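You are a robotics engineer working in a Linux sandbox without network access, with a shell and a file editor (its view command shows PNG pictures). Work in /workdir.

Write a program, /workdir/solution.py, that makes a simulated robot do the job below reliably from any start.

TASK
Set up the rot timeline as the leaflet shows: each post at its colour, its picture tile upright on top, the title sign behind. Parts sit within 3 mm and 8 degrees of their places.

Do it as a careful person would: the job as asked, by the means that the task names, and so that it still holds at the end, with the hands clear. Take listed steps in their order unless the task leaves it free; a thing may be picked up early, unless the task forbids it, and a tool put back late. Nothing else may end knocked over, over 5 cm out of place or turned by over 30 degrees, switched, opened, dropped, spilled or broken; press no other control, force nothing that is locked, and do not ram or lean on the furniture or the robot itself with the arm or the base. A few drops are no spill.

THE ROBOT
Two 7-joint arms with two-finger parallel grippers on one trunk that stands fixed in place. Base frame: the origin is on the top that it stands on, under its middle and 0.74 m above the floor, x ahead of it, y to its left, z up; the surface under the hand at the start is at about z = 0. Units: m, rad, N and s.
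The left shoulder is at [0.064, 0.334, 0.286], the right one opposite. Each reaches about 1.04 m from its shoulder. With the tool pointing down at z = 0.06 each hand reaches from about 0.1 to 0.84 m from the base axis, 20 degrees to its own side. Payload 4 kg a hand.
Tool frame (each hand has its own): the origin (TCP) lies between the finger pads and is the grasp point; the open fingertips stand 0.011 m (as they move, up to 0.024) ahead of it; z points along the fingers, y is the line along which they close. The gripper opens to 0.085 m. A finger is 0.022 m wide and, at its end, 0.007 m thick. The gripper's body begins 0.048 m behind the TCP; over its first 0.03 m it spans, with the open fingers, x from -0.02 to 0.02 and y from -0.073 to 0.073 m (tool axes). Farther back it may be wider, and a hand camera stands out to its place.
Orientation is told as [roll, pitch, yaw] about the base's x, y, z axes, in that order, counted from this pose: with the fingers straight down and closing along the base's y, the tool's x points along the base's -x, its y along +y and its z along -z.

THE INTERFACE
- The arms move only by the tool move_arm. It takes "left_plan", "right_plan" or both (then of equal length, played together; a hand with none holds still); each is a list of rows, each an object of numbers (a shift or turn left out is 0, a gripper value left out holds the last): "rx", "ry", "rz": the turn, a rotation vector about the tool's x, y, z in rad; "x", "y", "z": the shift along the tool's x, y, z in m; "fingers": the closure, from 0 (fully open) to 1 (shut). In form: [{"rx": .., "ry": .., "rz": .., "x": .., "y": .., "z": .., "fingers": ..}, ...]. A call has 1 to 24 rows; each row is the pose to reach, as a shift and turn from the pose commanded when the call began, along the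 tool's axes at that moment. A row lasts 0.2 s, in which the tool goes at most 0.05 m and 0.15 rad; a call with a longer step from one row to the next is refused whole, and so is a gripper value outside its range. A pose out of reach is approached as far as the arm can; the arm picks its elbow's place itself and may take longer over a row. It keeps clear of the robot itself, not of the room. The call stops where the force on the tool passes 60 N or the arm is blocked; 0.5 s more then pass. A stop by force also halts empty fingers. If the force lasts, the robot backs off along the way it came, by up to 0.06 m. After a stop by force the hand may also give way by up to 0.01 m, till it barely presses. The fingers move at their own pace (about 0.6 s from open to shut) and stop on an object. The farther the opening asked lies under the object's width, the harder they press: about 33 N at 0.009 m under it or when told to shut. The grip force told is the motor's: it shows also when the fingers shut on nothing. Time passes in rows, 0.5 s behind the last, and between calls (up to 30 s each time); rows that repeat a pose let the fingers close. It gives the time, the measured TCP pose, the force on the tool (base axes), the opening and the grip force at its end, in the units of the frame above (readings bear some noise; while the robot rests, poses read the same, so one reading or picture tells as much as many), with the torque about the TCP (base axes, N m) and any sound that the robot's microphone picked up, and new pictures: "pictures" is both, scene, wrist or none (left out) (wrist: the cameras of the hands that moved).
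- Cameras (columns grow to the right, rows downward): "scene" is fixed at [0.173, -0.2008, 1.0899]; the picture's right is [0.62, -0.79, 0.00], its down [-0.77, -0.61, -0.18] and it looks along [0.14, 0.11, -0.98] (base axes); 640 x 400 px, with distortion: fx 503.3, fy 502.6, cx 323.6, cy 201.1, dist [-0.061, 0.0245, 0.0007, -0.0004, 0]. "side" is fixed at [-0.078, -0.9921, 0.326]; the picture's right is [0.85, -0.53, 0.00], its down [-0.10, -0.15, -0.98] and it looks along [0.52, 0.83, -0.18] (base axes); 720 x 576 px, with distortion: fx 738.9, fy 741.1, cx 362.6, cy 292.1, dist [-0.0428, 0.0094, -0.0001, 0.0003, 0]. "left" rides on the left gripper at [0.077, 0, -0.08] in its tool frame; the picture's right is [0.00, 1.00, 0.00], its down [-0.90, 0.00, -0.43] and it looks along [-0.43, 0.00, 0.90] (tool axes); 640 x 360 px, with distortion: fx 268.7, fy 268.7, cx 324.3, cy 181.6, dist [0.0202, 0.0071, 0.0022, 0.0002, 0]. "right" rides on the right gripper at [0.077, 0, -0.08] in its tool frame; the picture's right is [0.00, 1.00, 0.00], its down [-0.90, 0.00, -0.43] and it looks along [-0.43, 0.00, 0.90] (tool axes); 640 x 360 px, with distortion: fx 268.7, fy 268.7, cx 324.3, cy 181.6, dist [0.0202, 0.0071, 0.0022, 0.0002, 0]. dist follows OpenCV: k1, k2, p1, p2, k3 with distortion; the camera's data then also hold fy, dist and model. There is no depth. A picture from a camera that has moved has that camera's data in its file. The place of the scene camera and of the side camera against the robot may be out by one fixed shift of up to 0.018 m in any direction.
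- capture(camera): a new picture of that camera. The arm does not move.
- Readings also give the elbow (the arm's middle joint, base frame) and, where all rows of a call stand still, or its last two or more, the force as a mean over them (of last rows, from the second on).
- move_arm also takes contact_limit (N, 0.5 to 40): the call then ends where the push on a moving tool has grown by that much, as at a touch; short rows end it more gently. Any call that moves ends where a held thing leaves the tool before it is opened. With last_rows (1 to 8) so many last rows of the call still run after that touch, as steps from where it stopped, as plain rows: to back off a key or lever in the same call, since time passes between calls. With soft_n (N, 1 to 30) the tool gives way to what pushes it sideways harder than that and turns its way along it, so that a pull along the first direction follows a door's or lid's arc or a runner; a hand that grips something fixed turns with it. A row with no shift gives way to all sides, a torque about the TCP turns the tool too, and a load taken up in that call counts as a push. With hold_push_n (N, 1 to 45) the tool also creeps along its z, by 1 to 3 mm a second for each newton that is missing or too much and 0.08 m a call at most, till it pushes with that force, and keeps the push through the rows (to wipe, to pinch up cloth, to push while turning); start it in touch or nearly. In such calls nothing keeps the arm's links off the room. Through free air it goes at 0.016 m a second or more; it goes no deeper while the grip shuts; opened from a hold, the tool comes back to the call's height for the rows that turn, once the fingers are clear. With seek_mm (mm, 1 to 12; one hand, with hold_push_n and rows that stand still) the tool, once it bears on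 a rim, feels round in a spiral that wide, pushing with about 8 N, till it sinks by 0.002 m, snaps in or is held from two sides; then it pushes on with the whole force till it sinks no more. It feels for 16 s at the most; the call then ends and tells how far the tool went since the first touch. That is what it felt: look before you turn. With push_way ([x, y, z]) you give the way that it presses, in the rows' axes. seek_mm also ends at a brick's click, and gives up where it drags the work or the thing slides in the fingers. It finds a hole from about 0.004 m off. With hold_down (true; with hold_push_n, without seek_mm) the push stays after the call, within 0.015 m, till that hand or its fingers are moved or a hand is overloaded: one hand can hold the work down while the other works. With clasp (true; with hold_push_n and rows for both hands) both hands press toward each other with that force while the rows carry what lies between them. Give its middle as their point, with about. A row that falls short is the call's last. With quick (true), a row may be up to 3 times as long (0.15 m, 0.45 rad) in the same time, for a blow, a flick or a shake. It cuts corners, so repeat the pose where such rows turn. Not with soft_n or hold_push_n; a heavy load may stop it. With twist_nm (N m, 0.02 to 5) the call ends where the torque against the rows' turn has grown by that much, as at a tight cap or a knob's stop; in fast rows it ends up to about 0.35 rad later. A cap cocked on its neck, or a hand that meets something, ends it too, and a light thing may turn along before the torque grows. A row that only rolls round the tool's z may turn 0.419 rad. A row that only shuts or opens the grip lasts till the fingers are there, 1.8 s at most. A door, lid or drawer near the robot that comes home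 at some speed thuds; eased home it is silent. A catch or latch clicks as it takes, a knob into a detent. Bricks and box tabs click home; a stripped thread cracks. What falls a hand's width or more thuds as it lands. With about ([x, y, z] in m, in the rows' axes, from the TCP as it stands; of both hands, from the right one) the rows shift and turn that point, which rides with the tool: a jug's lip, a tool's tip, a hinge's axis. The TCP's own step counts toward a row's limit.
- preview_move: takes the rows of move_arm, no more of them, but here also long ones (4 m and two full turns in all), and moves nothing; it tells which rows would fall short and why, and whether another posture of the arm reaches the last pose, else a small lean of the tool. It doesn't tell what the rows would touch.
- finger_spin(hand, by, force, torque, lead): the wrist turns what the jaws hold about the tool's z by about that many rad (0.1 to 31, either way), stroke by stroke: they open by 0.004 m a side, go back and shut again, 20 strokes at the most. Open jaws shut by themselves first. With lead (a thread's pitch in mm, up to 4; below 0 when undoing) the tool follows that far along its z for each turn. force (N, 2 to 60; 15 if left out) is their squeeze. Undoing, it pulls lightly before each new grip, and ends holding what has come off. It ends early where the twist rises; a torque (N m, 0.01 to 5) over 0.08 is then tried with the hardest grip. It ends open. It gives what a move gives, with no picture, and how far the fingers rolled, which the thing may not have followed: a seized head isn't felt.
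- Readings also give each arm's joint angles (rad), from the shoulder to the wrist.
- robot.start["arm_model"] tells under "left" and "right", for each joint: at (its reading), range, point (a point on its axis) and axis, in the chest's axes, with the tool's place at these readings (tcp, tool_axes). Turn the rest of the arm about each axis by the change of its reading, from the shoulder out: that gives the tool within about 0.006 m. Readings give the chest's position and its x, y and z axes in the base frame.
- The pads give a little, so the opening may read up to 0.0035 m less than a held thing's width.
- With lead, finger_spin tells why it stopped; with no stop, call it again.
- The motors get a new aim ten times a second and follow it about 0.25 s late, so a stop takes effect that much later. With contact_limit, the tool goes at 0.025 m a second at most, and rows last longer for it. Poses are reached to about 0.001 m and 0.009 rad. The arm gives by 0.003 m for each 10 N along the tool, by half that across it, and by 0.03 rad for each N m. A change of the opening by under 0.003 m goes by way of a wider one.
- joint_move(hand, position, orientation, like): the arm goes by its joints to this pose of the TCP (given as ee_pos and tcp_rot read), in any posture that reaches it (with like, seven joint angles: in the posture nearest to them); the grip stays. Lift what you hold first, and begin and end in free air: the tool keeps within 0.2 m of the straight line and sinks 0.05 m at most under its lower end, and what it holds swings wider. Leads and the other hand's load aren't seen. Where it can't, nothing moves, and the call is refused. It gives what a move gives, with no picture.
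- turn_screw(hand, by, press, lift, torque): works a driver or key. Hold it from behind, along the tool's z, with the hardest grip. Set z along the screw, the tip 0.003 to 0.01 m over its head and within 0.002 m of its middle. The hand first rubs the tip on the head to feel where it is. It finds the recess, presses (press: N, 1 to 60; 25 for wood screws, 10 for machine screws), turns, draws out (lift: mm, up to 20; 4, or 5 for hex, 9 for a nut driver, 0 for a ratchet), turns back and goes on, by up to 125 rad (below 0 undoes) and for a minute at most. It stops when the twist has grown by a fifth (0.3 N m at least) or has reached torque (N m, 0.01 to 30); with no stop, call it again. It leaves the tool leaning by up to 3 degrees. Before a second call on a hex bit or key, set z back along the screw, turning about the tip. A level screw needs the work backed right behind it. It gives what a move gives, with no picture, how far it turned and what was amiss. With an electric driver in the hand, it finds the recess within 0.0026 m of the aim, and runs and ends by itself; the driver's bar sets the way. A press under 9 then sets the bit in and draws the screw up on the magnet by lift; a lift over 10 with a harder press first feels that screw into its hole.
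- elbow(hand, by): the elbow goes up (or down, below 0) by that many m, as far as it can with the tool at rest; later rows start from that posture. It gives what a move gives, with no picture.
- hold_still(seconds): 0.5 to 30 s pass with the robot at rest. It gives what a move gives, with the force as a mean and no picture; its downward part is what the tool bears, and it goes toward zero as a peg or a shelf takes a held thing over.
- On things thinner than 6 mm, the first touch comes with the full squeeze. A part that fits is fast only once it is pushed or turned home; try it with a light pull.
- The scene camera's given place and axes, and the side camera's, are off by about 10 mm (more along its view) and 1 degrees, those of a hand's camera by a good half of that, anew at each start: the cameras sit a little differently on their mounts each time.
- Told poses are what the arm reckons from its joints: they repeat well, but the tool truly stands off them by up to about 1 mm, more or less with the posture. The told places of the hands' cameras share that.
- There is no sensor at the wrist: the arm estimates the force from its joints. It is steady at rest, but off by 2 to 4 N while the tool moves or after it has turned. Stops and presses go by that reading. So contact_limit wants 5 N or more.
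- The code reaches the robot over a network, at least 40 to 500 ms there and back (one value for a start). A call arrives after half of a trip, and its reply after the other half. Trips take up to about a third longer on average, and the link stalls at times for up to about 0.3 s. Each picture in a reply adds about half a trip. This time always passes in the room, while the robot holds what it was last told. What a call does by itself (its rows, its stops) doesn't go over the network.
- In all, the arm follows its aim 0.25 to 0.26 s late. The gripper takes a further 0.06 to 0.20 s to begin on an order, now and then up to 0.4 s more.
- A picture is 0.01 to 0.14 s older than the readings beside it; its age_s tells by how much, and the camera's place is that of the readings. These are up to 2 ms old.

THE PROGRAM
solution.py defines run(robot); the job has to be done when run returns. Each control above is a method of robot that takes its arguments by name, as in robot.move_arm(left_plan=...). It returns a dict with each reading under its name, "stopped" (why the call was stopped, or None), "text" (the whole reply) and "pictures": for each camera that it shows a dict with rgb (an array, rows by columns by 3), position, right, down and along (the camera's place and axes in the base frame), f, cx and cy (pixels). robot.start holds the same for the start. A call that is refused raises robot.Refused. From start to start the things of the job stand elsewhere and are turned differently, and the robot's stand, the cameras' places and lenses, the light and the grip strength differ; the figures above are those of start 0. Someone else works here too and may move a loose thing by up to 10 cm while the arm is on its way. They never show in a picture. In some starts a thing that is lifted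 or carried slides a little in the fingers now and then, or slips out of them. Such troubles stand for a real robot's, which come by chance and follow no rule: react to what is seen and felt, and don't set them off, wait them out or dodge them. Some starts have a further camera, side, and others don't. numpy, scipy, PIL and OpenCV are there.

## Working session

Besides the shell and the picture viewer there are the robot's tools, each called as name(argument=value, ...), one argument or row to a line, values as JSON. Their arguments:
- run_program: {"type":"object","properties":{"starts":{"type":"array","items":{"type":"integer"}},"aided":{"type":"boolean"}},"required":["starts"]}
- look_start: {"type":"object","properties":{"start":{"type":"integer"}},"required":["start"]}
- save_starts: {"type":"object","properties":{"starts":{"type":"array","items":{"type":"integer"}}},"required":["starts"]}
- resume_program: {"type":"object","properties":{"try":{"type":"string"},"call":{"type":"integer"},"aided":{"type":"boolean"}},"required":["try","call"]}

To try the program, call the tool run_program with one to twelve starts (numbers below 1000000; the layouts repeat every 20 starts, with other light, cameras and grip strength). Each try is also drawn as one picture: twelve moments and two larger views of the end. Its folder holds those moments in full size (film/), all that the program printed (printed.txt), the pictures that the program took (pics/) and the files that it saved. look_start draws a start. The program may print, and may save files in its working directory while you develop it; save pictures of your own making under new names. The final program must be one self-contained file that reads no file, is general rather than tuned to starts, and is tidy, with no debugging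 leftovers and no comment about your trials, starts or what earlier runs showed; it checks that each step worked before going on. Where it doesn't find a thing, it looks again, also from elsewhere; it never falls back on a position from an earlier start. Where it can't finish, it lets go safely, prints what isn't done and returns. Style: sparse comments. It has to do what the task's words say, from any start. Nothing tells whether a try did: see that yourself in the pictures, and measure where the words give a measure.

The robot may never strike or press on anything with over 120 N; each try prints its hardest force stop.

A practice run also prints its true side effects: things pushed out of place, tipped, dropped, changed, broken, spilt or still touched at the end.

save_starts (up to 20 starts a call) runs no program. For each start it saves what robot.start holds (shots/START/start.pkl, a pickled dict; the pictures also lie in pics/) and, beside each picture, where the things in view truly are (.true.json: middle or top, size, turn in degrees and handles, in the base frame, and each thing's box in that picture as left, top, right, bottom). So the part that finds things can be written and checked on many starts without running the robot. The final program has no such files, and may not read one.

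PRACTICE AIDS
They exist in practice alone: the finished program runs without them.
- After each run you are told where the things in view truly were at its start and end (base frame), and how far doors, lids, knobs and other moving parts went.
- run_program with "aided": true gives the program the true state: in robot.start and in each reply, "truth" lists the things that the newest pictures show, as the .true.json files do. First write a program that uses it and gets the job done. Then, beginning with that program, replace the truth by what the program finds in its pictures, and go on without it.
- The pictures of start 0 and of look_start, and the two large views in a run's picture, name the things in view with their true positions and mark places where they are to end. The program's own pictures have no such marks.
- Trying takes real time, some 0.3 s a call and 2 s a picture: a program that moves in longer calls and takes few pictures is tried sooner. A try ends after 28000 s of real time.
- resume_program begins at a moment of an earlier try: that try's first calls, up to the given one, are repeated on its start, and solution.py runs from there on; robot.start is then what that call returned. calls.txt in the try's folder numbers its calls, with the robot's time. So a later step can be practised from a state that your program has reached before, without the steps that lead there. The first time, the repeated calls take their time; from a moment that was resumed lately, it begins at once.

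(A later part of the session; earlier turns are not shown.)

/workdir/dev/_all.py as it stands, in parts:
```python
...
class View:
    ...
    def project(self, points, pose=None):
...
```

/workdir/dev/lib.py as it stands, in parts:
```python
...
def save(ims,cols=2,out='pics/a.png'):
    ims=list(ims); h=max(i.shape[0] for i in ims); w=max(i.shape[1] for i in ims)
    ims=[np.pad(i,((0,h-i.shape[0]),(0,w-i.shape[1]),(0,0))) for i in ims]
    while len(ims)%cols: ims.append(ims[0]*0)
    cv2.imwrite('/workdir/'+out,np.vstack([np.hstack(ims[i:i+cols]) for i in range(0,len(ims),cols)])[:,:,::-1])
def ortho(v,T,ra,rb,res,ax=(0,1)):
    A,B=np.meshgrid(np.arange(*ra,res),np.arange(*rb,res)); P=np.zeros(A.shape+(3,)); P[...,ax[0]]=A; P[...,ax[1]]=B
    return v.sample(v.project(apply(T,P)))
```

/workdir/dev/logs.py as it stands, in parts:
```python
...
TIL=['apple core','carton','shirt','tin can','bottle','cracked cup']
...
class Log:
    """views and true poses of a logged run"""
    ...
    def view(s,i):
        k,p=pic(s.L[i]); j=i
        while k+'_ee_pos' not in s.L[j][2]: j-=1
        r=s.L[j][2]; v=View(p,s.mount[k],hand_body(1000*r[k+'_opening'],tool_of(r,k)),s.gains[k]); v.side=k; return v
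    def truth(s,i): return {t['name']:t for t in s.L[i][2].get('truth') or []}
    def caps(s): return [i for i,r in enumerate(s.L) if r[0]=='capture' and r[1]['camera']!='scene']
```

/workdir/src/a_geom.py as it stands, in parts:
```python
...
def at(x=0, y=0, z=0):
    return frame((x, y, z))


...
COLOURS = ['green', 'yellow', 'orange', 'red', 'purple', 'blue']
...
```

run_program(
  starts=[60,62,65,66,70,71,72,77],
  aided=true,
)

```text
start 60: the program ran to its end; ended at 1301 s after 854 calls; force stops 0; side effects: none; picture: runs/016_start60/film.png
truly, at the start (base frame, m): green post middle [0.335, 0.185, 0.035], turned -90.0 degrees; apple core tile middle [0.415, -0.405, 0.034], turned -90.0 degrees; yellow post middle [0.335, 0.125, 0.042], turned -90.0 degrees; carton tile middle [0.335, -0.345, 0.034], turned -90.0 degrees; orange post middle [0.335, 0.245, 0.049], turned -90.0 degrees; shirt tile middle [0.415, -0.465, 0.034], turned -90.0 degrees; red post middle [0.415, 0.125, 0.056], turned -90.0 degrees; tin can tile middle [0.335, -0.405, 0.034], turned -90.0 degrees; purple post middle [0.415, 0.245, 0.063], turned -90.0 degrees; bottle tile middle [0.415, -0.345, 0.034], turned -90.0 degrees; blue post middle [0.415, 0.185, 0.07], turned -90.0 degrees; cracked cup tile middle [0.335, -0.465, 0.034], turned -90.0 degrees; title sign middle [0.487, -0.405, 0.08], turned -90.0 degrees; timeline leaflet middle [0.637, -0.107, 0.133], turned -90.0 degrees; timeline base middle [0.29, -0.11, 0.019], turned -90.0 degrees; timeline board middle [0.36, -0.11, 0.014], turned -90.0 degrees
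truly, at the end (base frame, m): green post middle [0.289, 0.03, 0.04], turned -90.0 degrees; apple core tile middle [0.29, 0.03, 0.074], turned -90.0 degrees; yellow post middle [0.289, -0.026, 0.047], turned -90.0 degrees; carton tile middle [0.289, -0.027, 0.088], turned 89.0 degrees; orange post middle [0.29, -0.082, 0.054], turned 90.0 degrees; shirt tile middle [0.29, -0.082, 0.102], turned -90.0 degrees; red post middle [0.289, -0.138, 0.061], turned -90.0 degrees; tin can tile middle [0.29, -0.138, 0.116], turned -90.0 degrees; purple post middle [0.29, -0.194, 0.068], turned -90.0 degrees; bottle tile middle [0.29, -0.194, 0.13], turned -90.0 degrees; blue post middle [0.289, -0.25, 0.075], turned -90.0 degrees; cracked cup tile middle [0.29, -0.25, 0.144], turned -90.0 degrees; title sign middle [0.322, -0.006, 0.084], turned -90.0 degrees; orange t-shirt middle [0.304, 0.457, 0.03], its own corners (two of the hem, then the upper outer ends) [[0.336, 0.468, 0.009], [0.31, 0.475, 0.001], [0.246, 0.543, 0.001], [0.331, 0.357, 0.002]], the middle of its top edge [0.26, 0.44, 0.002], 22% lying open; red napkin middle [0.334, -0.65, 0.012], its own corners [[0.366, -0.676, 0.001], [0.322, -0.724, 0.021], [0.282, -0.686, 0.012], [0.41, -0.569, 0.001]], 33% lying open
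drops {'yellow post': [367], 'orange post': [196], 'yellow tile': [508], 'blue tile': [197], 'red tile': [514]}
the orange post was dropped on purpose
no grip on the orange post is free
the yellow tile was dropped on purpose
the red tile was dropped on purpose
the blue tile was dropped on purpose
the timeline is set up
cpu 170 calls 854 time 1300.8

start 62: the program ran to its end; ended at 1405 s after 801 calls; force stops 0; side effects: none; picture: runs/016_start62/film.png
truly, at the start (base frame, m): green post middle [0.335, 0.385, 0.035], turned -90.0 degrees; apple core tile middle [0.415, -0.205, 0.034], turned -90.0 degrees; yellow post middle [0.335, 0.325, 0.042], turned -90.0 degrees; carton tile middle [0.335, -0.145, 0.034], turned -90.0 degrees; orange post middle [0.335, 0.445, 0.049], turned -90.0 degrees; shirt tile middle [0.415, -0.265, 0.034], turned -90.0 degrees; red post middle [0.415, 0.325, 0.056], turned -90.0 degrees; tin can tile middle [0.335, -0.205, 0.034], turned -90.0 degrees; purple post middle [0.415, 0.445, 0.063], turned -90.0 degrees; bottle tile middle [0.415, -0.145, 0.034], turned -90.0 degrees; blue post middle [0.415, 0.385, 0.07], turned -90.0 degrees; cracked cup tile middle [0.335, -0.265, 0.034], turned -90.0 degrees; title sign middle [0.487, -0.205, 0.08], turned -90.0 degrees; timeline leaflet middle [0.625, 0.09, 0.133], turned -90.0 degrees; timeline base middle [0.29, 0.09, 0.019], turned -90.0 degrees; timeline board middle [0.36, 0.09, 0.014], turned -90.0 degrees
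truly, at the end (base frame, m): green post middle [0.29, 0.23, 0.04], turned -90.0 degrees; apple core tile middle [0.291, 0.23, 0.074], turned -90.0 degrees; yellow post middle [0.29, 0.174, 0.047], turned -90.0 degrees; carton tile middle [0.291, 0.174, 0.088], turned -90.0 degrees; orange post middle [0.29, 0.118, 0.054], turned -90.0 degrees; shirt tile middle [0.29, 0.119, 0.102], turned -90.0 degrees; red post middle [0.29, 0.062, 0.061], turned -90.0 degrees; tin can tile middle [0.29, 0.062, 0.116], turned -90.0 degrees; purple post middle [0.29, 0.006, 0.068], turned -90.0 degrees; bottle tile middle [0.291, 0.006, 0.13], turned -90.0 degrees; blue post middle [0.29, -0.05, 0.075], turned 90.0 degrees; cracked cup tile middle [0.289, -0.05, 0.144], turned -89.0 degrees; title sign middle [0.323, 0.195, 0.084], turned -90.0 degrees; orange t-shirt middle [0.304, 0.657, 0.03], its own corners (two of the hem, then the upper outer ends) [[0.336, 0.668, 0.009], [0.31, 0.675, 0.001], [0.245, 0.743, 0.001], [0.331, 0.557, 0.002]], the middle of its top edge [0.26, 0.64, 0.002], 22% lying open; red napkin middle [0.334, -0.45, 0.012], its own corners [[0.366, -0.476, 0.001], [0.322, -0.524, 0.021], [0.282, -0.486, 0.012], [0.41, -0.369, 0.001]], 33% lying open
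drops {'red post': [380], 'blue post': [388], 'blue tile': [74], 'green tile': [565], 'orange tile': [399]}
the red post was dropped on purpose
the blue post was dropped on purpose
the green tile was dropped on purpose
the orange tile was dropped on purpose
the blue tile was dropped on purpose
the timeline is set up
cpu 177 calls 801 time 1405.3

start 65: the program ran to its end; ended at 2541 s after 1502 calls; force stops 0; side effects: none; picture: runs/016_start65/film.png
truly, at the start (base frame, m): green post middle [0.285, 0.235, 0.035], turned -90.0 degrees; apple core tile middle [0.365, -0.355, 0.034], turned -90.0 degrees; yellow post middle [0.285, 0.175, 0.042], turned -90.0 degrees; carton tile middle [0.285, -0.295, 0.034], turned -90.0 degrees; orange post middle [0.285, 0.295, 0.049], turned -90.0 degrees; shirt tile middle [0.365, -0.415, 0.034], turned -90.0 degrees; red post middle [0.365, 0.175, 0.056], turned -90.0 degrees; tin can tile middle [0.285, -0.355, 0.034], turned -90.0 degrees; purple post middle [0.365, 0.295, 0.063], turned -90.0 degrees; bottle tile middle [0.365, -0.295, 0.034], turned -90.0 degrees; blue post middle [0.365, 0.235, 0.07], turned -90.0 degrees; cracked cup tile middle [0.285, -0.415, 0.034], turned -90.0 degrees; title sign middle [0.437, -0.355, 0.08], turned -90.0 degrees; timeline leaflet middle [0.582, -0.122, 0.133], turned -88.0 degrees; timeline board middle [0.31, -0.06, 0.014], turned -90.0 degrees; timeline base middle [0.24, -0.06, 0.019], turned -90.0 degrees
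truly, at the end (base frame, m): green post middle [0.24, 0.08, 0.04], turned -90.0 degrees; apple core tile middle [0.24, 0.081, 0.074], turned -90.0 degrees; yellow post middle [0.24, 0.024, 0.047], turned -90.0 degrees; carton tile middle [0.24, 0.024, 0.088], turned -90.0 degrees; orange post middle [0.239, -0.032, 0.054], turned -90.0 degrees; shirt tile middle [0.239, -0.032, 0.102], turned -90.0 degrees; red post middle [0.239, -0.088, 0.061], turned -91.0 degrees; tin can tile middle [0.24, -0.087, 0.116], turned -91.0 degrees; purple post middle [0.239, -0.144, 0.068], turned -90.0 degrees; bottle tile middle [0.294, -0.184, 0.022], turned -90.0 degrees; blue post middle [0.239, -0.2, 0.075], turned 90.0 degrees; cracked cup tile middle [0.239, -0.199, 0.144], turned -90.0 degrees; title sign middle [0.437, -0.355, 0.08], turned -90.0 degrees; red napkin middle [0.284, -0.6, 0.012], its own corners [[0.316, -0.626, 0.001], [0.272, -0.674, 0.021], [0.232, -0.636, 0.012], [0.36, -0.519, 0.001]], 33% lying open; timeline board middle [0.31, -0.06, 0.014], turned -90.0 degrees; timeline base middle [0.239, -0.06, 0.019], turned -90.0 degrees
drops {'blue post': [362], 'red post': [399], 'green tile': [66], 'purple tile': [386], 'orange tile': [521]}
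the red post was dropped on purpose
the blue post was dropped on purpose
the green tile was dropped on purpose
the orange tile was dropped on purpose
the purple tile was dropped on purpose
the hand met something on its way to the purple tile
the hand met something on its way to the purple tile
the hand met something on its way to the purple tile
the hand met something on its way to the purple tile
the hand met something on its way to the purple tile
the hand met something on its way to the purple tile
the hand met something on its way to the purple tile
the hand met something on its way to the purple tile
the hand met something on its way to the purple tile
the hand met something on its way to the purple tile
the hand met something on its way to the purple tile
the hand met something on its way to the purple tile
the hand met something on its way to the purple tile
the hand met something on its way to the purple tile
the hand met something on its way to the purple tile
the hand met something on its way to the purple tile
eturn _play(arm,rows,**o)
                                                   ~~~~~^^^^^^^^^^^^^^
  File "solution.py", line 589, in play
    return self.read(self.robot.move_arm(**{self.side + '_plan': rows}, **options))['stopped']
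                     ~~~~~~~~~~~~~~~~~~~^^^^^^^^^^^^^^^^^^^^^^^^^^^^^^^^^^^^^^^^^^
  File "solution.py", line 1299, in call
    if s.n>_MAXCALLS: raise SystemError('dev call limit')
                      ^^^^^^^^^^^^^^^^^^^^^^^^^^^^^^^^^^^
SystemError: dev call limit

cpu 461 calls 1501 time 2541.0

start 66: the program ran to its end; ended at 1123 s after 687 calls; force stops 0; side effects: none; picture: runs/016_start66/film.png
truly, at the start (base frame, m): green post middle [0.335, 0.285, 0.035], turned -90.0 degrees; apple core tile middle [0.415, -0.305, 0.034], turned -90.0 degrees; yellow post middle [0.335, 0.225, 0.042], turned -90.0 degrees; carton tile middle [0.335, -0.245, 0.034], turned -90.0 degrees; orange post middle [0.335, 0.345, 0.049], turned -90.0 degrees; shirt tile middle [0.415, -0.365, 0.034], turned -90.0 degrees; red post middle [0.415, 0.225, 0.056], turned -90.0 degrees; tin can tile middle [0.335, -0.305, 0.034], turned -90.0 degrees; purple post middle [0.415, 0.345, 0.063], turned -90.0 degrees; bottle tile middle [0.415, -0.245, 0.034], turned -90.0 degrees; blue post middle [0.415, 0.285, 0.07], turned -90.0 degrees; cracked cup tile middle [0.335, -0.365, 0.034], turned -90.0 degrees; title sign middle [0.487, -0.305, 0.08], turned -90.0 degrees; timeline leaflet middle [0.625, -0.01, 0.133], turned -90.0 degrees; timeline board middle [0.36, -0.01, 0.014], turned -90.0 degrees; timeline base middle [0.29, -0.01, 0.019], turned -90.0 degrees
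truly, at the end (base frame, m): green post middle [0.29, 0.131, 0.04], turned -90.0 degrees; apple core tile middle [0.29, 0.131, 0.074], turned -90.0 degrees; yellow post middle [0.29, 0.075, 0.047], turned -89.0 degrees; carton tile middle [0.289, 0.075, 0.088], turned -89.0 degrees; orange post middle [0.29, 0.018, 0.054], turned -90.0 degrees; shirt tile middle [0.29, 0.019, 0.102], turned -90.0 degrees; red post middle [0.29, -0.038, 0.061], turned -90.0 degrees; tin can tile middle [0.29, -0.037, 0.116], turned -90.0 degrees; purple post middle [0.29, -0.093, 0.068], turned 90.0 degrees; bottle tile middle [0.29, -0.093, 0.13], turned -90.0 degrees; blue post middle [0.29, -0.15, 0.075], turned -90.0 degrees; cracked cup tile middle [0.29, -0.149, 0.144], turned -90.0 degrees; title sign middle [0.323, 0.096, 0.084], turned -90.0 degrees; orange t-shirt middle [0.304, 0.557, 0.03], its own corners (two of the hem, then the upper outer ends) [[0.336, 0.568, 0.009], [0.31, 0.575, 0.001], [0.246, 0.643, 0.001], [0.331, 0.457, 0.002]], the middle of its top edge [0.26, 0.54, 0.002], 22% lying open; red napkin middle [0.334, -0.55, 0.012], its own corners [[0.366, -0.576, 0.001], [0.322, -0.624, 0.021], [0.282, -0.586, 0.012], [0.41, -0.469, 0.001]], 33% lying open
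drops {'orange post': [367], 'purple post': [248], 'orange tile': [441], 'purple tile': [557], 'yellow tile': [276]}
the orange post was dropped on purpose
the purple post was dropped on purpose
the yellow tile was dropped on purpose
the orange tile was dropped on purpose
the timeline is set up
cpu 149 calls 687 time 1123.3

start 70: the program ran to its end; ended at 1464 s after 855 calls; force stops 0; side effects: none; picture: runs/016_start70/film.png
truly, at the start (base frame, m): green post middle [0.335, 0.335, 0.035], turned -90.0 degrees; apple core tile middle [0.415, -0.255, 0.034], turned -90.0 degrees; yellow post middle [0.335, 0.275, 0.042], turned -90.0 degrees; carton tile middle [0.335, -0.195, 0.034], turned -90.0 degrees; orange post middle [0.335, 0.395, 0.049], turned -90.0 degrees; shirt tile middle [0.415, -0.315, 0.034], turned -90.0 degrees; red post middle [0.415, 0.275, 0.056], turned -90.0 degrees; tin can tile middle [0.335, -0.255, 0.034], turned -90.0 degrees; purple post middle [0.415, 0.395, 0.063], turned -90.0 degrees; bottle tile middle [0.415, -0.195, 0.034], turned -90.0 degrees; blue post middle [0.415, 0.335, 0.07], turned -90.0 degrees; cracked cup tile middle [0.335, -0.315, 0.034], turned -90.0 degrees; title sign middle [0.487, -0.255, 0.08], turned -90.0 degrees; timeline leaflet middle [0.635, 0.013, 0.133], turned -91.0 degrees; timeline board middle [0.36, 0.04, 0.014], turned -90.0 degrees; timeline base middle [0.29, 0.04, 0.019], turned -90.0 degrees
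truly, at the end (base frame, m): green post middle [0.29, 0.181, 0.04], turned -91.0 degrees; apple core tile middle [0.29, 0.181, 0.074], turned -91.0 degrees; yellow post middle [0.291, 0.125, 0.047], turned -90.0 degrees; carton tile middle [0.291, 0.125, 0.088], turned -90.0 degrees; orange post middle [0.29, 0.069, 0.054], turned -90.0 degrees; shirt tile middle [0.291, 0.069, 0.102], turned -90.0 degrees; red post middle [0.291, 0.012, 0.061], turned 90.0 degrees; tin can tile middle [0.291, 0.013, 0.116], turned -90.0 degrees; purple post middle [0.29, -0.044, 0.068], turned -90.0 degrees; bottle tile middle [0.291, -0.045, 0.13], turned -91.0 degrees; blue post middle [0.29, -0.099, 0.075], turned -90.0 degrees; cracked cup tile middle [0.291, -0.099, 0.144], turned -90.0 degrees; title sign middle [0.325, 0.145, 0.084], turned -90.0 degrees; orange t-shirt middle [0.304, 0.607, 0.03], its own corners (two of the hem, then the upper outer ends) [[0.336, 0.618, 0.009], [0.31, 0.625, 0.001], [0.245, 0.693, 0.001], [0.331, 0.507, 0.002]], the middle of its top edge [0.26, 0.59, 0.002], 22% lying open; red napkin middle [0.334, -0.5, 0.012], its own corners [[0.366, -0.526, 0.001], [0.322, -0.574, 0.021], [0.282, -0.536, 0.012], [0.41, -0.419, 0.001]], 33% lying open
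drops {'red post': [313], 'blue post': [283], 'yellow tile': [484], 'blue tile': [544], 'purple tile': [462]}
the red post was dropped on purpose
the blue post was dropped on purpose
the yellow tile was dropped on purpose
the purple tile was dropped on purpose
the timeline is set up
cpu 199 calls 855 time 1463.5

start 71: the program ran to its end; ended at 1422 s after 901 calls; force stops 0; side effects: none; picture: runs/016_start71/film.png
truly, at the start (base frame, m): green post middle [0.285, 0.185, 0.035], turned -90.0 degrees; apple core tile middle [0.365, -0.405, 0.034], turned -90.0 degrees; yellow post middle [0.285, 0.125, 0.042], turned -90.0 degrees; carton tile middle [0.285, -0.345, 0.034], turned -90.0 degrees; orange post middle [0.285, 0.245, 0.049], turned -90.0 degrees; shirt tile middle [0.365, -0.465, 0.034], turned -90.0 degrees; red post middle [0.365, 0.125, 0.056], turned -90.0 degrees; tin can tile middle [0.285, -0.405, 0.034], turned -90.0 degrees; purple post middle [0.365, 0.245, 0.063], turned -90.0 degrees; bottle tile middle [0.365, -0.345, 0.034], turned -90.0 degrees; blue post middle [0.365, 0.185, 0.07], turned -90.0 degrees; cracked cup tile middle [0.285, -0.465, 0.034], turned -90.0 degrees; title sign middle [0.437, -0.405, 0.08], turned -90.0 degrees; timeline leaflet middle [0.575, -0.1, 0.133], turned -89.0 degrees; timeline board middle [0.31, -0.11, 0.014], turned -90.0 degrees; timeline base middle [0.24, -0.11, 0.019], turned -90.0 degrees
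truly, at the end (base frame, m): green post middle [0.24, 0.03, 0.04], turned -90.0 degrees; apple core tile middle [0.24, 0.03, 0.074], turned -90.0 degrees; yellow post middle [0.24, -0.026, 0.047], turned -90.0 degrees; carton tile middle [0.24, -0.026, 0.088], turned 90.0 degrees; orange post middle [0.24, -0.082, 0.054], turned -90.0 degrees; shirt tile middle [0.241, -0.081, 0.102], turned -90.0 degrees; red post middle [0.24, -0.138, 0.061], turned 90.0 degrees; tin can tile middle [0.24, -0.137, 0.116], turned -90.0 degrees; purple post middle [0.24, -0.194, 0.068], turned -90.0 degrees; bottle tile middle [0.305, -0.244, 0.01], turned -90.0 degrees; blue post middle [0.24, -0.25, 0.075], turned -90.0 degrees; cracked cup tile middle [0.24, -0.25, 0.144], turned -89.0 degrees; title sign middle [0.437, -0.405, 0.08], turned -90.0 degrees; orange t-shirt middle [0.254, 0.457, 0.03], its own corners (two of the hem, then the upper outer ends) [[0.286, 0.468, 0.009], [0.26, 0.475, 0.001], [0.196, 0.543, 0.001], [0.281, 0.357, 0.002]], the middle of its top edge [0.21, 0.44, 0.002], 22% lying open; red napkin middle [0.284, -0.65, 0.012], its own corners [[0.315, -0.677, 0.001], [0.271, -0.724, 0.021], [0.232, -0.686, 0.012], [0.359, -0.57, 0.001]], 33% lying open
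drops {'red post': [320], 'orange post': [435], 'yellow tile': [333], 'green tile': [407], 'purple tile': [315]}
the orange post was dropped on purpose
the red post was dropped on purpose
the green tile was dropped on purpose
the yellow tile was dropped on purpose
the purple tile was dropped on purpose
no grip on the purple tile is free
no grip on the purple tile is free
the grip on the purple tile is not right
no grip on the purple tile is free
no grip on the purple tile is free
no grip on the purple tile is free
not done: purple tile, title sign
cpu 227 calls 901 time 1421.5

start 72: the program ran to its end; ended at 1888 s after 1037 calls; force stops 0; side effects: none; picture: runs/016_start72/film.png
truly, at the start (base frame, m): green post middle [0.285, 0.285, 0.035], turned -90.0 degrees; apple core tile middle [0.365, -0.305, 0.034], turned -90.0 degrees; yellow post middle [0.285, 0.225, 0.042], turned -90.0 degrees; carton tile middle [0.285, -0.245, 0.034], turned -90.0 degrees; orange post middle [0.285, 0.345, 0.049], turned -90.0 degrees; shirt tile middle [0.365, -0.365, 0.034], turned -90.0 degrees; red post middle [0.365, 0.225, 0.056], turned -90.0 degrees; tin can tile middle [0.285, -0.305, 0.034], turned -90.0 degrees; purple post middle [0.365, 0.345, 0.063], turned -90.0 degrees; bottle tile middle [0.365, -0.245, 0.034], turned -90.0 degrees; blue post middle [0.365, 0.285, 0.07], turned -90.0 degrees; cracked cup tile middle [0.285, -0.365, 0.034], turned -90.0 degrees; title sign middle [0.437, -0.305, 0.08], turned -90.0 degrees; timeline leaflet middle [0.583, 0.027, 0.133], turned -90.0 degrees; timeline board middle [0.31, -0.01, 0.014], turned -90.0 degrees; timeline base middle [0.24, -0.01, 0.019], turned -90.0 degrees
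truly, at the end (base frame, m): green post middle [0.24, 0.13, 0.04], turned -90.0 degrees; apple core tile middle [0.24, 0.13, 0.074], turned -89.0 degrees; yellow post middle [0.24, 0.074, 0.047], turned -90.0 degrees; carton tile middle [0.24, 0.075, 0.088], turned -90.0 degrees; orange post middle [0.24, 0.018, 0.054], turned -90.0 degrees; shirt tile middle [0.24, 0.019, 0.102], turned -90.0 degrees; red post middle [0.24, -0.038, 0.061], turned -90.0 degrees; tin can tile middle [0.239, -0.038, 0.116], turned -90.0 degrees; purple post middle [0.24, -0.094, 0.068], turned 90.0 degrees; bottle tile middle [0.24, -0.093, 0.13], turned -90.0 degrees; blue post middle [0.24, -0.15, 0.075], turned 90.0 degrees; cracked cup tile middle [0.24, -0.15, 0.144], turned -90.0 degrees; title sign middle [0.271, 0.095, 0.084], turned -90.0 degrees; orange t-shirt middle [0.254, 0.557, 0.03], its own corners (two of the hem, then the upper outer ends) [[0.286, 0.568, 0.009], [0.26, 0.575, 0.001], [0.196, 0.643, 0.001], [0.281, 0.457, 0.002]], the middle of its top edge [0.21, 0.54, 0.002], 22% lying open; red napkin middle [0.284, -0.55, 0.012], its own corners [[0.316, -0.576, 0.001], [0.272, -0.624, 0.021], [0.232, -0.586, 0.012], [0.36, -0.469, 0.001]], 33% lying open
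drops {'blue post': [330], 'purple post': [435], 'yellow tile': [537], 'red tile': [84], 'orange tile': [420]}
the purple post was dropped on purpose
the blue post was dropped on purpose
the grip on the blue post is not right
the yellow tile was dropped on purpose
the orange tile was dropped on purpose
the red tile was dropped on purpose
the grip on the red tile is not right
the timeline is set up
cpu 285 calls 1035 time 1887.5

start 77: the program ran to its end; ended at 1544 s after 993 calls; force stops 0; side effects: none; picture: runs/016_start77/film.png
truly, at the start (base frame, m): green post middle [0.335, 0.235, 0.035], turned -90.0 degrees; apple core tile middle [0.415, -0.355, 0.034], turned -90.0 degrees; yellow post middle [0.335, 0.175, 0.042], turned -90.0 degrees; carton tile middle [0.335, -0.295, 0.034], turned -90.0 degrees; orange post middle [0.335, 0.295, 0.049], turned -90.0 degrees; shirt tile middle [0.415, -0.415, 0.034], turned -90.0 degrees; red post middle [0.415, 0.175, 0.056], turned -90.0 degrees; tin can tile middle [0.335, -0.355, 0.034], turned -90.0 degrees; purple post middle [0.415, 0.295, 0.063], turned -90.0 degrees; bottle tile middle [0.415, -0.295, 0.034], turned -90.0 degrees; blue post middle [0.415, 0.235, 0.07], turned -90.0 degrees; cracked cup tile middle [0.335, -0.415, 0.034], turned -90.0 degrees; title sign middle [0.487, -0.355, 0.08], turned -90.0 degrees; timeline leaflet middle [0.625, -0.06, 0.133], turned -90.0 degrees; timeline board middle [0.36, -0.06, 0.014], turned -90.0 degrees; timeline base middle [0.29, -0.06, 0.019], turned -90.0 degrees
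truly, at the end (base frame, m): green post middle [0.29, 0.08, 0.04], turned -90.0 degrees; apple core tile middle [0.291, 0.081, 0.074], turned -90.0 degrees; yellow post middle [0.29, 0.024, 0.047], turned -90.0 degrees; carton tile middle [0.29, 0.024, 0.088], turned -90.0 degrees; orange post middle [0.29, -0.032, 0.054], turned -90.0 degrees; shirt tile middle [0.289, -0.033, 0.102], turned -90.0 degrees; red post middle [0.29, -0.088, 0.061], turned -90.0 degrees; tin can tile middle [0.29, -0.089, 0.116], turned -90.0 degrees; purple post middle [0.29, -0.144, 0.068], turned 90.0 degrees; bottle tile middle [0.29, -0.144, 0.13], turned -90.0 degrees; blue post middle [0.29, -0.2, 0.075], turned -90.0 degrees; cracked cup tile middle [0.356, -0.242, 0.014], turned -90.0 degrees; title sign middle [0.487, -0.355, 0.08], turned -90.0 degrees; orange t-shirt middle [0.304, 0.507, 0.03], its own corners (two of the hem, then the upper outer ends) [[0.336, 0.518, 0.009], [0.31, 0.525, 0.001], [0.246, 0.593, 0.001], [0.331, 0.407, 0.002]], the middle of its top edge [0.26, 0.49, 0.002], 22% lying open; red napkin middle [0.334, -0.6, 0.012], its own corners [[0.366, -0.626, 0.001], [0.322, -0.674, 0.021], [0.282, -0.636, 0.012], [0.41, -0.519, 0.001]], 33% lying open
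drops {'purple post': [88], 'green post': [90], 'yellow tile': [597], 'blue tile': [395], 'red tile': [282]}
the green post was dropped on purpose
no grip on the green post is free
the purple post was dropped on purpose
the orange tile slipped out
the orange tile slipped out
the red tile was dropped on purpose
the blue tile was dropped on purpose
no grip on the blue tile is free
no grip on the blue tile is free
no grip on the blue tile is free
no grip on the blue tile is free
not done: blue tile, title sign
cpu 234 calls 993 time 1544.2
```

```bash
cd /workdir/dev && cat > t14.py <<'EOF'
from logs import *
ims=[]
for run,name in (('016_start65','purple tile'),('016_start71','purple tile'),('016_start77','blue tile')):
    G=Log(run); idx=[int(m[1]) for m in re.finditer(r'\[(\d+) \d+\] == grasp '+name,G.txt)]
    i=idx[1]; caps=[j for j in G.caps() if j<=i][-4:]
    t=G.truth(caps[-1]).get(TIL[COLOURS.index(name.split()[0])]+' tile'); c=np.array(t['centre'])*1000
    print(run,i,c-G.base['right'][:3,3],t)
    for j in caps:
        v=G.view(j); u=v.project(c[None])[0].astype(int); im=np.pad(np.uint8(v.image.clip(0,255)),((100,100),(100,100),(0,0)))
        ims.append(cv2.resize(im[u[1]:u[1]+200,u[0]:u[0]+200],None,fx=1.7,fy=1.7,interpolation=cv2.INTER_CUBIC))
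save(ims,4)
EOF
python3 t14.py; cd ..; for s in 65 71 77; do echo == $s; grep -E "TROUBLE|grip (left|right)" runs/016_start$s/debug.txt | tail -22 | cut -c1-140; done
```

```text
016_start65 645 [  54.34 -124.22   22.  ] {'name': 'bottle tile', 'centre': [0.294, -0.184, 0.022], 'size': [0.04, 0.003, 0.04], 'yaw': -90.0, 'tilt': 48, 'foot_top_z': [0.008, 0.037]}
016_start71 629 [  64.17 -122.09   10.  ] {'name': 'bottle tile', 'centre': [0.304, -0.232, 0.01], 'size': [0.04, 0.003, 0.04], 'yaw': -90.0, 'tilt': 90, 'foot_top_z': [0.008, 0.011]}
016_start77 809 [  66.28 -182.12   14.  ] {'name': 'cracked cup tile', 'centre': [0.356, -0.242, 0.014], 'size': [0.04, 0.003, 0.04], 'yaw': -90.0, 'tilt': 78, 'foot_top_z': [0.008, 0.019]}
== 65
[878 1492] TROUBLE the hand met something on its way to the purple tile
[909 1538] grip right pass [ 307.44 -182.89   39.17] [-0.65 -0.02 -0.76] (40, 48)
[915 1556] TROUBLE the hand met something on its way to the purple tile
[949 1613] grip right place [ 284.48 -415.24   54.72] [-0.  0. -1.] (3, 19)
[1021 1700] grip right pass [ 307.23 -182.94   39.09] [-0.64 -0.02 -0.77] (40, 48)
[1027 1717] TROUBLE the hand met something on its way to the purple tile
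[1058 1766] grip right pass [ 307.37 -183.07   39.09] [-0.64 -0.02 -0.77] (40, 48)
[1064 1783] TROUBLE the hand met something on its way to the purple tile
[1095 1833] grip right pass [ 307.54 -183.16   39.13] [-0.64 -0.01 -0.77] (40, 48)
[1101 1850] TROUBLE the hand met something on its way to the purple tile
[1134 1898] grip left pass [ 307.48 -182.95   39.15] [-0.64 -0.02 -0.77] (40, 56)
[1150 1941] TROUBLE the hand met something on its way to the purple tile
[1182 1990] grip right pass [ 307.09 -184.63   38.88] [-0.65  0.02 -0.76] (40, 56)
[1191 2018] TROUBLE the hand met something on its way to the purple tile
[1223 2064] grip right pass [ 307.34 -183.11   38.87] [-0.64 -0.02 -0.77] (40, 56)
[1229 2081] TROUBLE the hand met something on its way to the purple tile
[1310 2214] grip right pass [ 307.48 -182.85   39.46] [-0.64 -0.02 -0.77] (40, 56)
[1316 2232] TROUBLE the hand met something on its way to the purple tile
[1348 2280] grip right pass [ 307.44 -182.83   39.21] [-0.64 -0.03 -0.77] (40, 48)
[1354 2298] TROUBLE the hand met something on its way to the purple tile
[1434 2419] grip left pass [ 307.37 -182.95   39.01] [-0.64 -0.02 -0.77] (40, 48)
[1450 2464] TROUBLE the hand met something on its way to the purple tile
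== 71
[203 336] grip left lay [ 339.9  -102.51   45.96] [ 0.   -0.24 -0.97] (14, 30)
[244 429] grip left pass [353.73 -88.79  35.01] [ 0. -0. -1.] (14, 30)
[294 536] grip left place [363.47 244.92 118.48] [-0.    0.01 -1.  ] (14, 30)
[318 569] grip left place [363.28 185.04 132.42] [-0.  0. -1.] (14, 30)
[363 624] grip right place [ 365.06 -404.52   55.  ] [-0.02  0.   -1.  ] (3, 19)
[375 642] TROUBLE the green tile was dropped on purpose
[400 683] grip right place [ 338.11 -154.26   49.49] [ 0.  0. -1.] (3, 19)
[429 729] grip right place [ 286.11 -344.46   54.78] [-0.03 -0.   -1.  ] (3, 19)
[439 743] TROUBLE the yellow tile was dropped on purpose
[466 783] grip right pass [ 320.57 -140.23   31.43] [-0. -0. -1.] (40, 48)
[522 877] grip right place [ 364.97 -464.8    55.3 ] [-0.01  0.   -1.  ] (3, 19)
[551 915] grip right place [ 284.44 -404.79   54.74] [ 0.01  0.   -1.  ] (3, 19)
[578 948] grip right place [ 365.35 -344.31   54.69] [-0.01  0.   -1.  ] (3, 19)
[591 968] TROUBLE the purple tile was dropped on purpose
[629 1026] TROUBLE no grip on the purple tile is free
[633 1038] grip right place [ 284.36 -464.67   54.76] [ 0.  0. -1.] (3, 19)
[701 1123] TROUBLE no grip on the purple tile is free
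[745 1185] grip right pass [ 304.75 -230.79   31.36] [-0.06 -0.04 -1.  ] (40, 48)
[753 1204] TROUBLE the grip on the purple tile is not right
[787 1265] TROUBLE no grip on the purple tile is free
[831 1325] TROUBLE no grip on the purple tile is free
[881 1395] TROUBLE no grip on the purple tile is free
== 77
[250 438] grip left pass [402.61 -82.57  34.  ] [ 0. -0. -1.] (14, 30)
[302 538] grip left place [414.67 233.58 131.41] [-0.  0. -1.] (14, 30)
[342 585] grip left place [347.95 234.34  72.66] [-0.01  0.   -1.  ] (14, 30)
[369 621] grip right place [ 414.7  -353.81   54.23] [-0.01 -0.01 -1.  ] (3, 19)
[399 660] grip right place [ 334.43 -293.69   54.58] [ 0.01 -0.01 -1.  ] (3, 19)
[429 697] grip right place [ 415.09 -413.69   54.35] [-0.02 -0.01 -1.  ] (3, 19)
[439 711] TROUBLE the orange tile slipped out
[467 751] grip right lay [ 393.86 -277.54   44.26] [ 0. -0. -1.] (40, 56)
[475 770] TROUBLE the orange tile slipped out
[503 808] grip right pass [ 368.41 -224.3    34.35] [-0.13 -0.01 -0.99] (40, 48)
[561 904] grip right place [ 334.39 -353.91   54.33] [ 0.01 -0.01 -1.  ] (3, 19)
[571 918] TROUBLE the red tile was dropped on purpose
[597 959] grip right pass [ 412.69 -202.68   30.49] [-0. -0. -1.] (40, 48)
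[676 1081] grip right lay [ 440.35 -288.29   42.47] [ 0.25 -0.34 -0.91] (40, 48)
[718 1158] grip right pass [416.44 -60.11  30.16] [-0.07 -0.04 -1.  ] (40, 56)
[766 1242] grip right place [ 334.18 -413.71   54.32] [ 0.01 -0.01 -1.  ] (3, 19)
[778 1258] TROUBLE the blue tile was dropped on purpose
[809 1300] TROUBLE no grip on the blue tile is free
[856 1364] TROUBLE no grip on the blue tile is free
[904 1429] TROUBLE no grip on the blue tile is free
[951 1492] TROUBLE no grip on the blue tile is free
[955 1504] grip right place [ 289.69 -197.99  136.55] [-0.01 -0.   -1.  ] (14, 30)
```

View /workdir/pics/a.png

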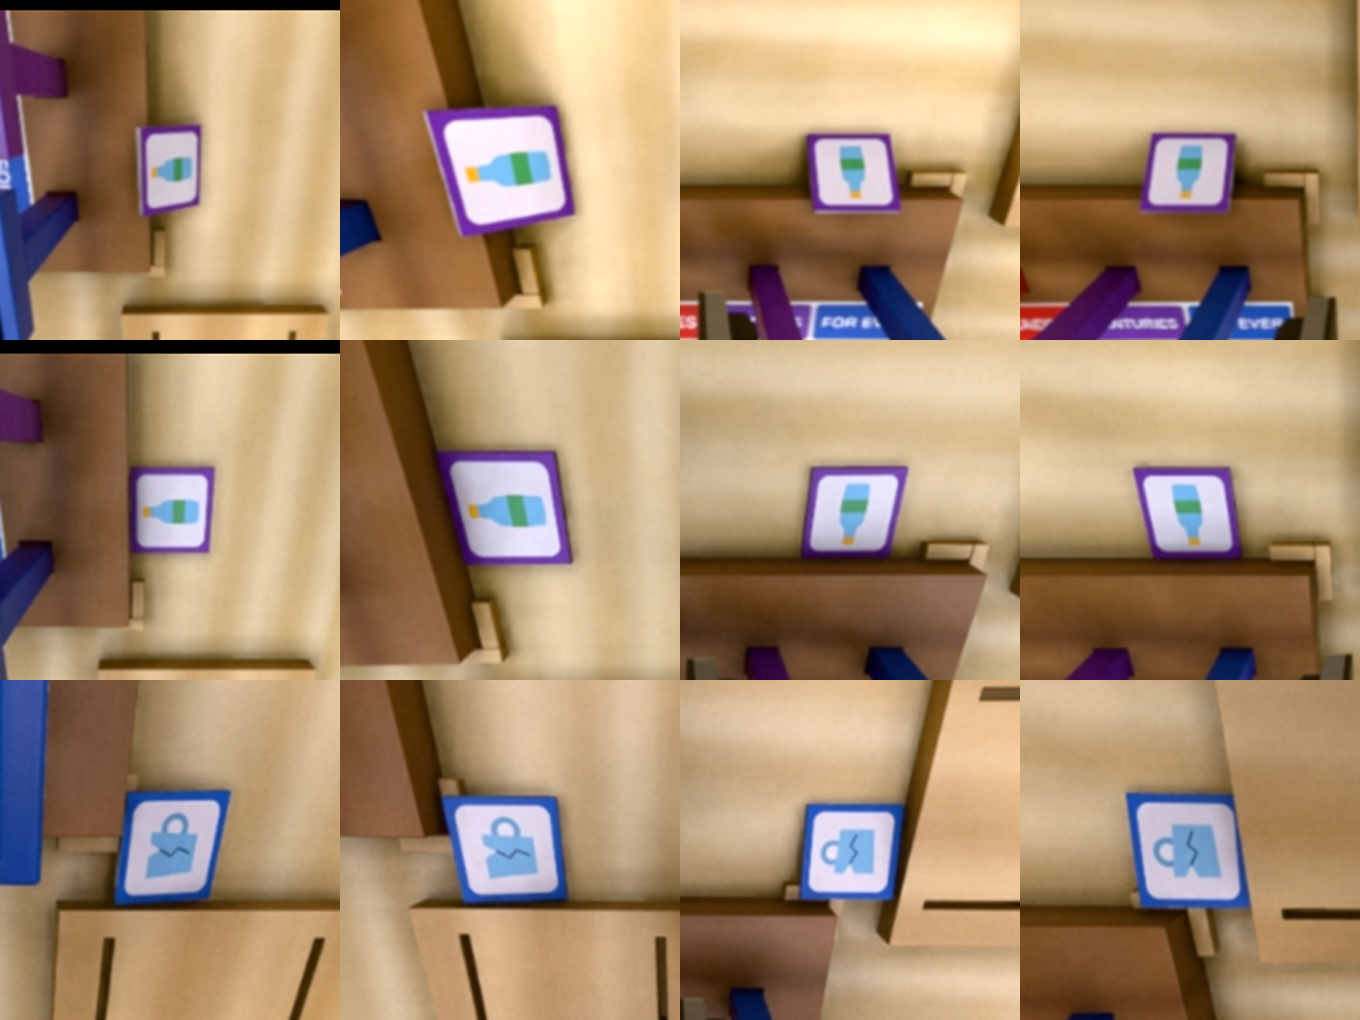

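```bash
cd /workdir/dev && awk -F'[][ ]' '$2>=909 && $2<=916' ../runs/016_start65/debug.txt | grep -E "go|open|grip" | cut -c1-150; awk -F'[][ ]' '$2>=745 && $2<=754' ../runs/016_start71/debug.txt | grep -E "go|open|grip" | cut -c1-150; cat > t15.py <<'EOF'
from logs import *
G=Log('016_start71'); idx=[int(m[1]) for m in re.finditer(r'\[(\d+) \d+\] == grasp purple tile',G.txt)]
caps=[j for j in G.caps() if j<=idx[1]][-4:]; ims=[]
for z in (14,16,18):
  for j in caps:
    v=G.view(j); im=np.uint8(ortho(v,G.base['right']@at(z=z),(10,70),(-200,-140),0.2).clip(0,255)).copy()
    for k in range(0,300,50): im[k,::3]=(0,0,255); im[::3,k]=(0,0,255)
    ims.append(np.pad(im,((0,4),(0,4),(0,0))))
save(ims,4)
EOF
python3 t15.py
```

```text
[909 1538] grip right pass [ 307.44 -182.89   39.17] [-0.65 -0.02 -0.76] (40, 48)
[910 1547]       open r 48 -> 48.0
[911 1549]       go r [ 333.3 -182.2  154.2] err [ 0.1 -0.2  0.3] [ 0. -7.  3.]  q [ 0.5  0.7  0.2  1.6 -0.3  1.5 -0.1] w 48.0
[912 1550]       go r [ 333.3 -182.2   69.7] err [-0.7 -0.3  0.1] [ 3. 10. -6.]  q [ 0.4  0.9  0.2  1.7 -0.3  1.3 -0.1] w 48.0
[913 1552]       go r [ 313.9 -182.7   46.8] err [ 0.1  0.  -0.2] [-4.  1.  1.]  q [ 0.4  0.9  0.2  1.8 -0.3  1.2 -0.1] w 48.0
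[914 1554]       go r [ 310.7 -182.8   43. ] err [ 0.1 -0.2 -0.2] [ 0. -6.  3.]  q [ 0.4  0.9  0.2  1.8 -0.3  1.2 -0. ] w 48.0
[915 1556]       go r [ 303.6 -183.    34.6] err [1.  0.5 0.4] [ 0. -8.  1.]  q [ 0.5  0.9  0.2  1.8 -0.3  1.2 -0. ] w 48.0
[916 1558]       go r [ 336.6 -181.6   73.4] err [-1.2 -0.1 -0. ] [ 2. -0. -0.]  q [ 0.4  0.8  0.2  1.7 -0.3  1.3 -0.1] w 48.0
[745 1185] grip right pass [ 304.75 -230.79   31.36] [-0.06 -0.04 -1.  ] (40, 48)
[746 1192]       open r 48 -> 48.0
[747 1194]       go r [ 307.1 -229.4  133.1] err [-1.  -0.8  0.2] [ 4. -2. -1.]  q [ 1.   0.3  0.8  2.3 -0.3  0.7 -0. ] w 48.0
[748 1196]       go r [ 307.1 -229.4   71.3] err [0.4 0.8 0.4] [0. 1. 1.]  q [ 0.9  0.5  0.6  2.4 -0.5  0.5  0.2] w 48.0
[749 1198]       go r [ 305.3 -230.4   41.3] err [ 0.1 -0.4 -0.1] [-2.  1.  1.]  q [ 0.8  0.5  0.5  2.4 -0.6  0.4  0.3] w 48.0
[750 1199]       go r [ 305.  -230.6   36.3] err [-0.8  0.7 -0.1] [0. 1. 3.]  q [ 0.8  0.6  0.5  2.4 -0.6  0.4  0.3] w 48.0
[751 1201]       go r [ 304.4 -231.    25.4] err [0.6 0.3 5.6] [0. 1. 1.] touch q [ 0.7  0.6  0.4  2.4 -0.7  0.4  0.3] w 48.0
[752 1202]       open r 0 -> 0.0
[753 1204]       open r 56 -> 56.4
[753 1204] TROUBLE the grip on the purple tile is not right
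[754 1205]       go r [ 308.3 -227.3   84.9] err [-1.  -1.9 -3.6] [-9.  7. -1.]  q [ 0.9  0.4  0.6  2.4 -0.5  0.6  0.1] w 56.4
```

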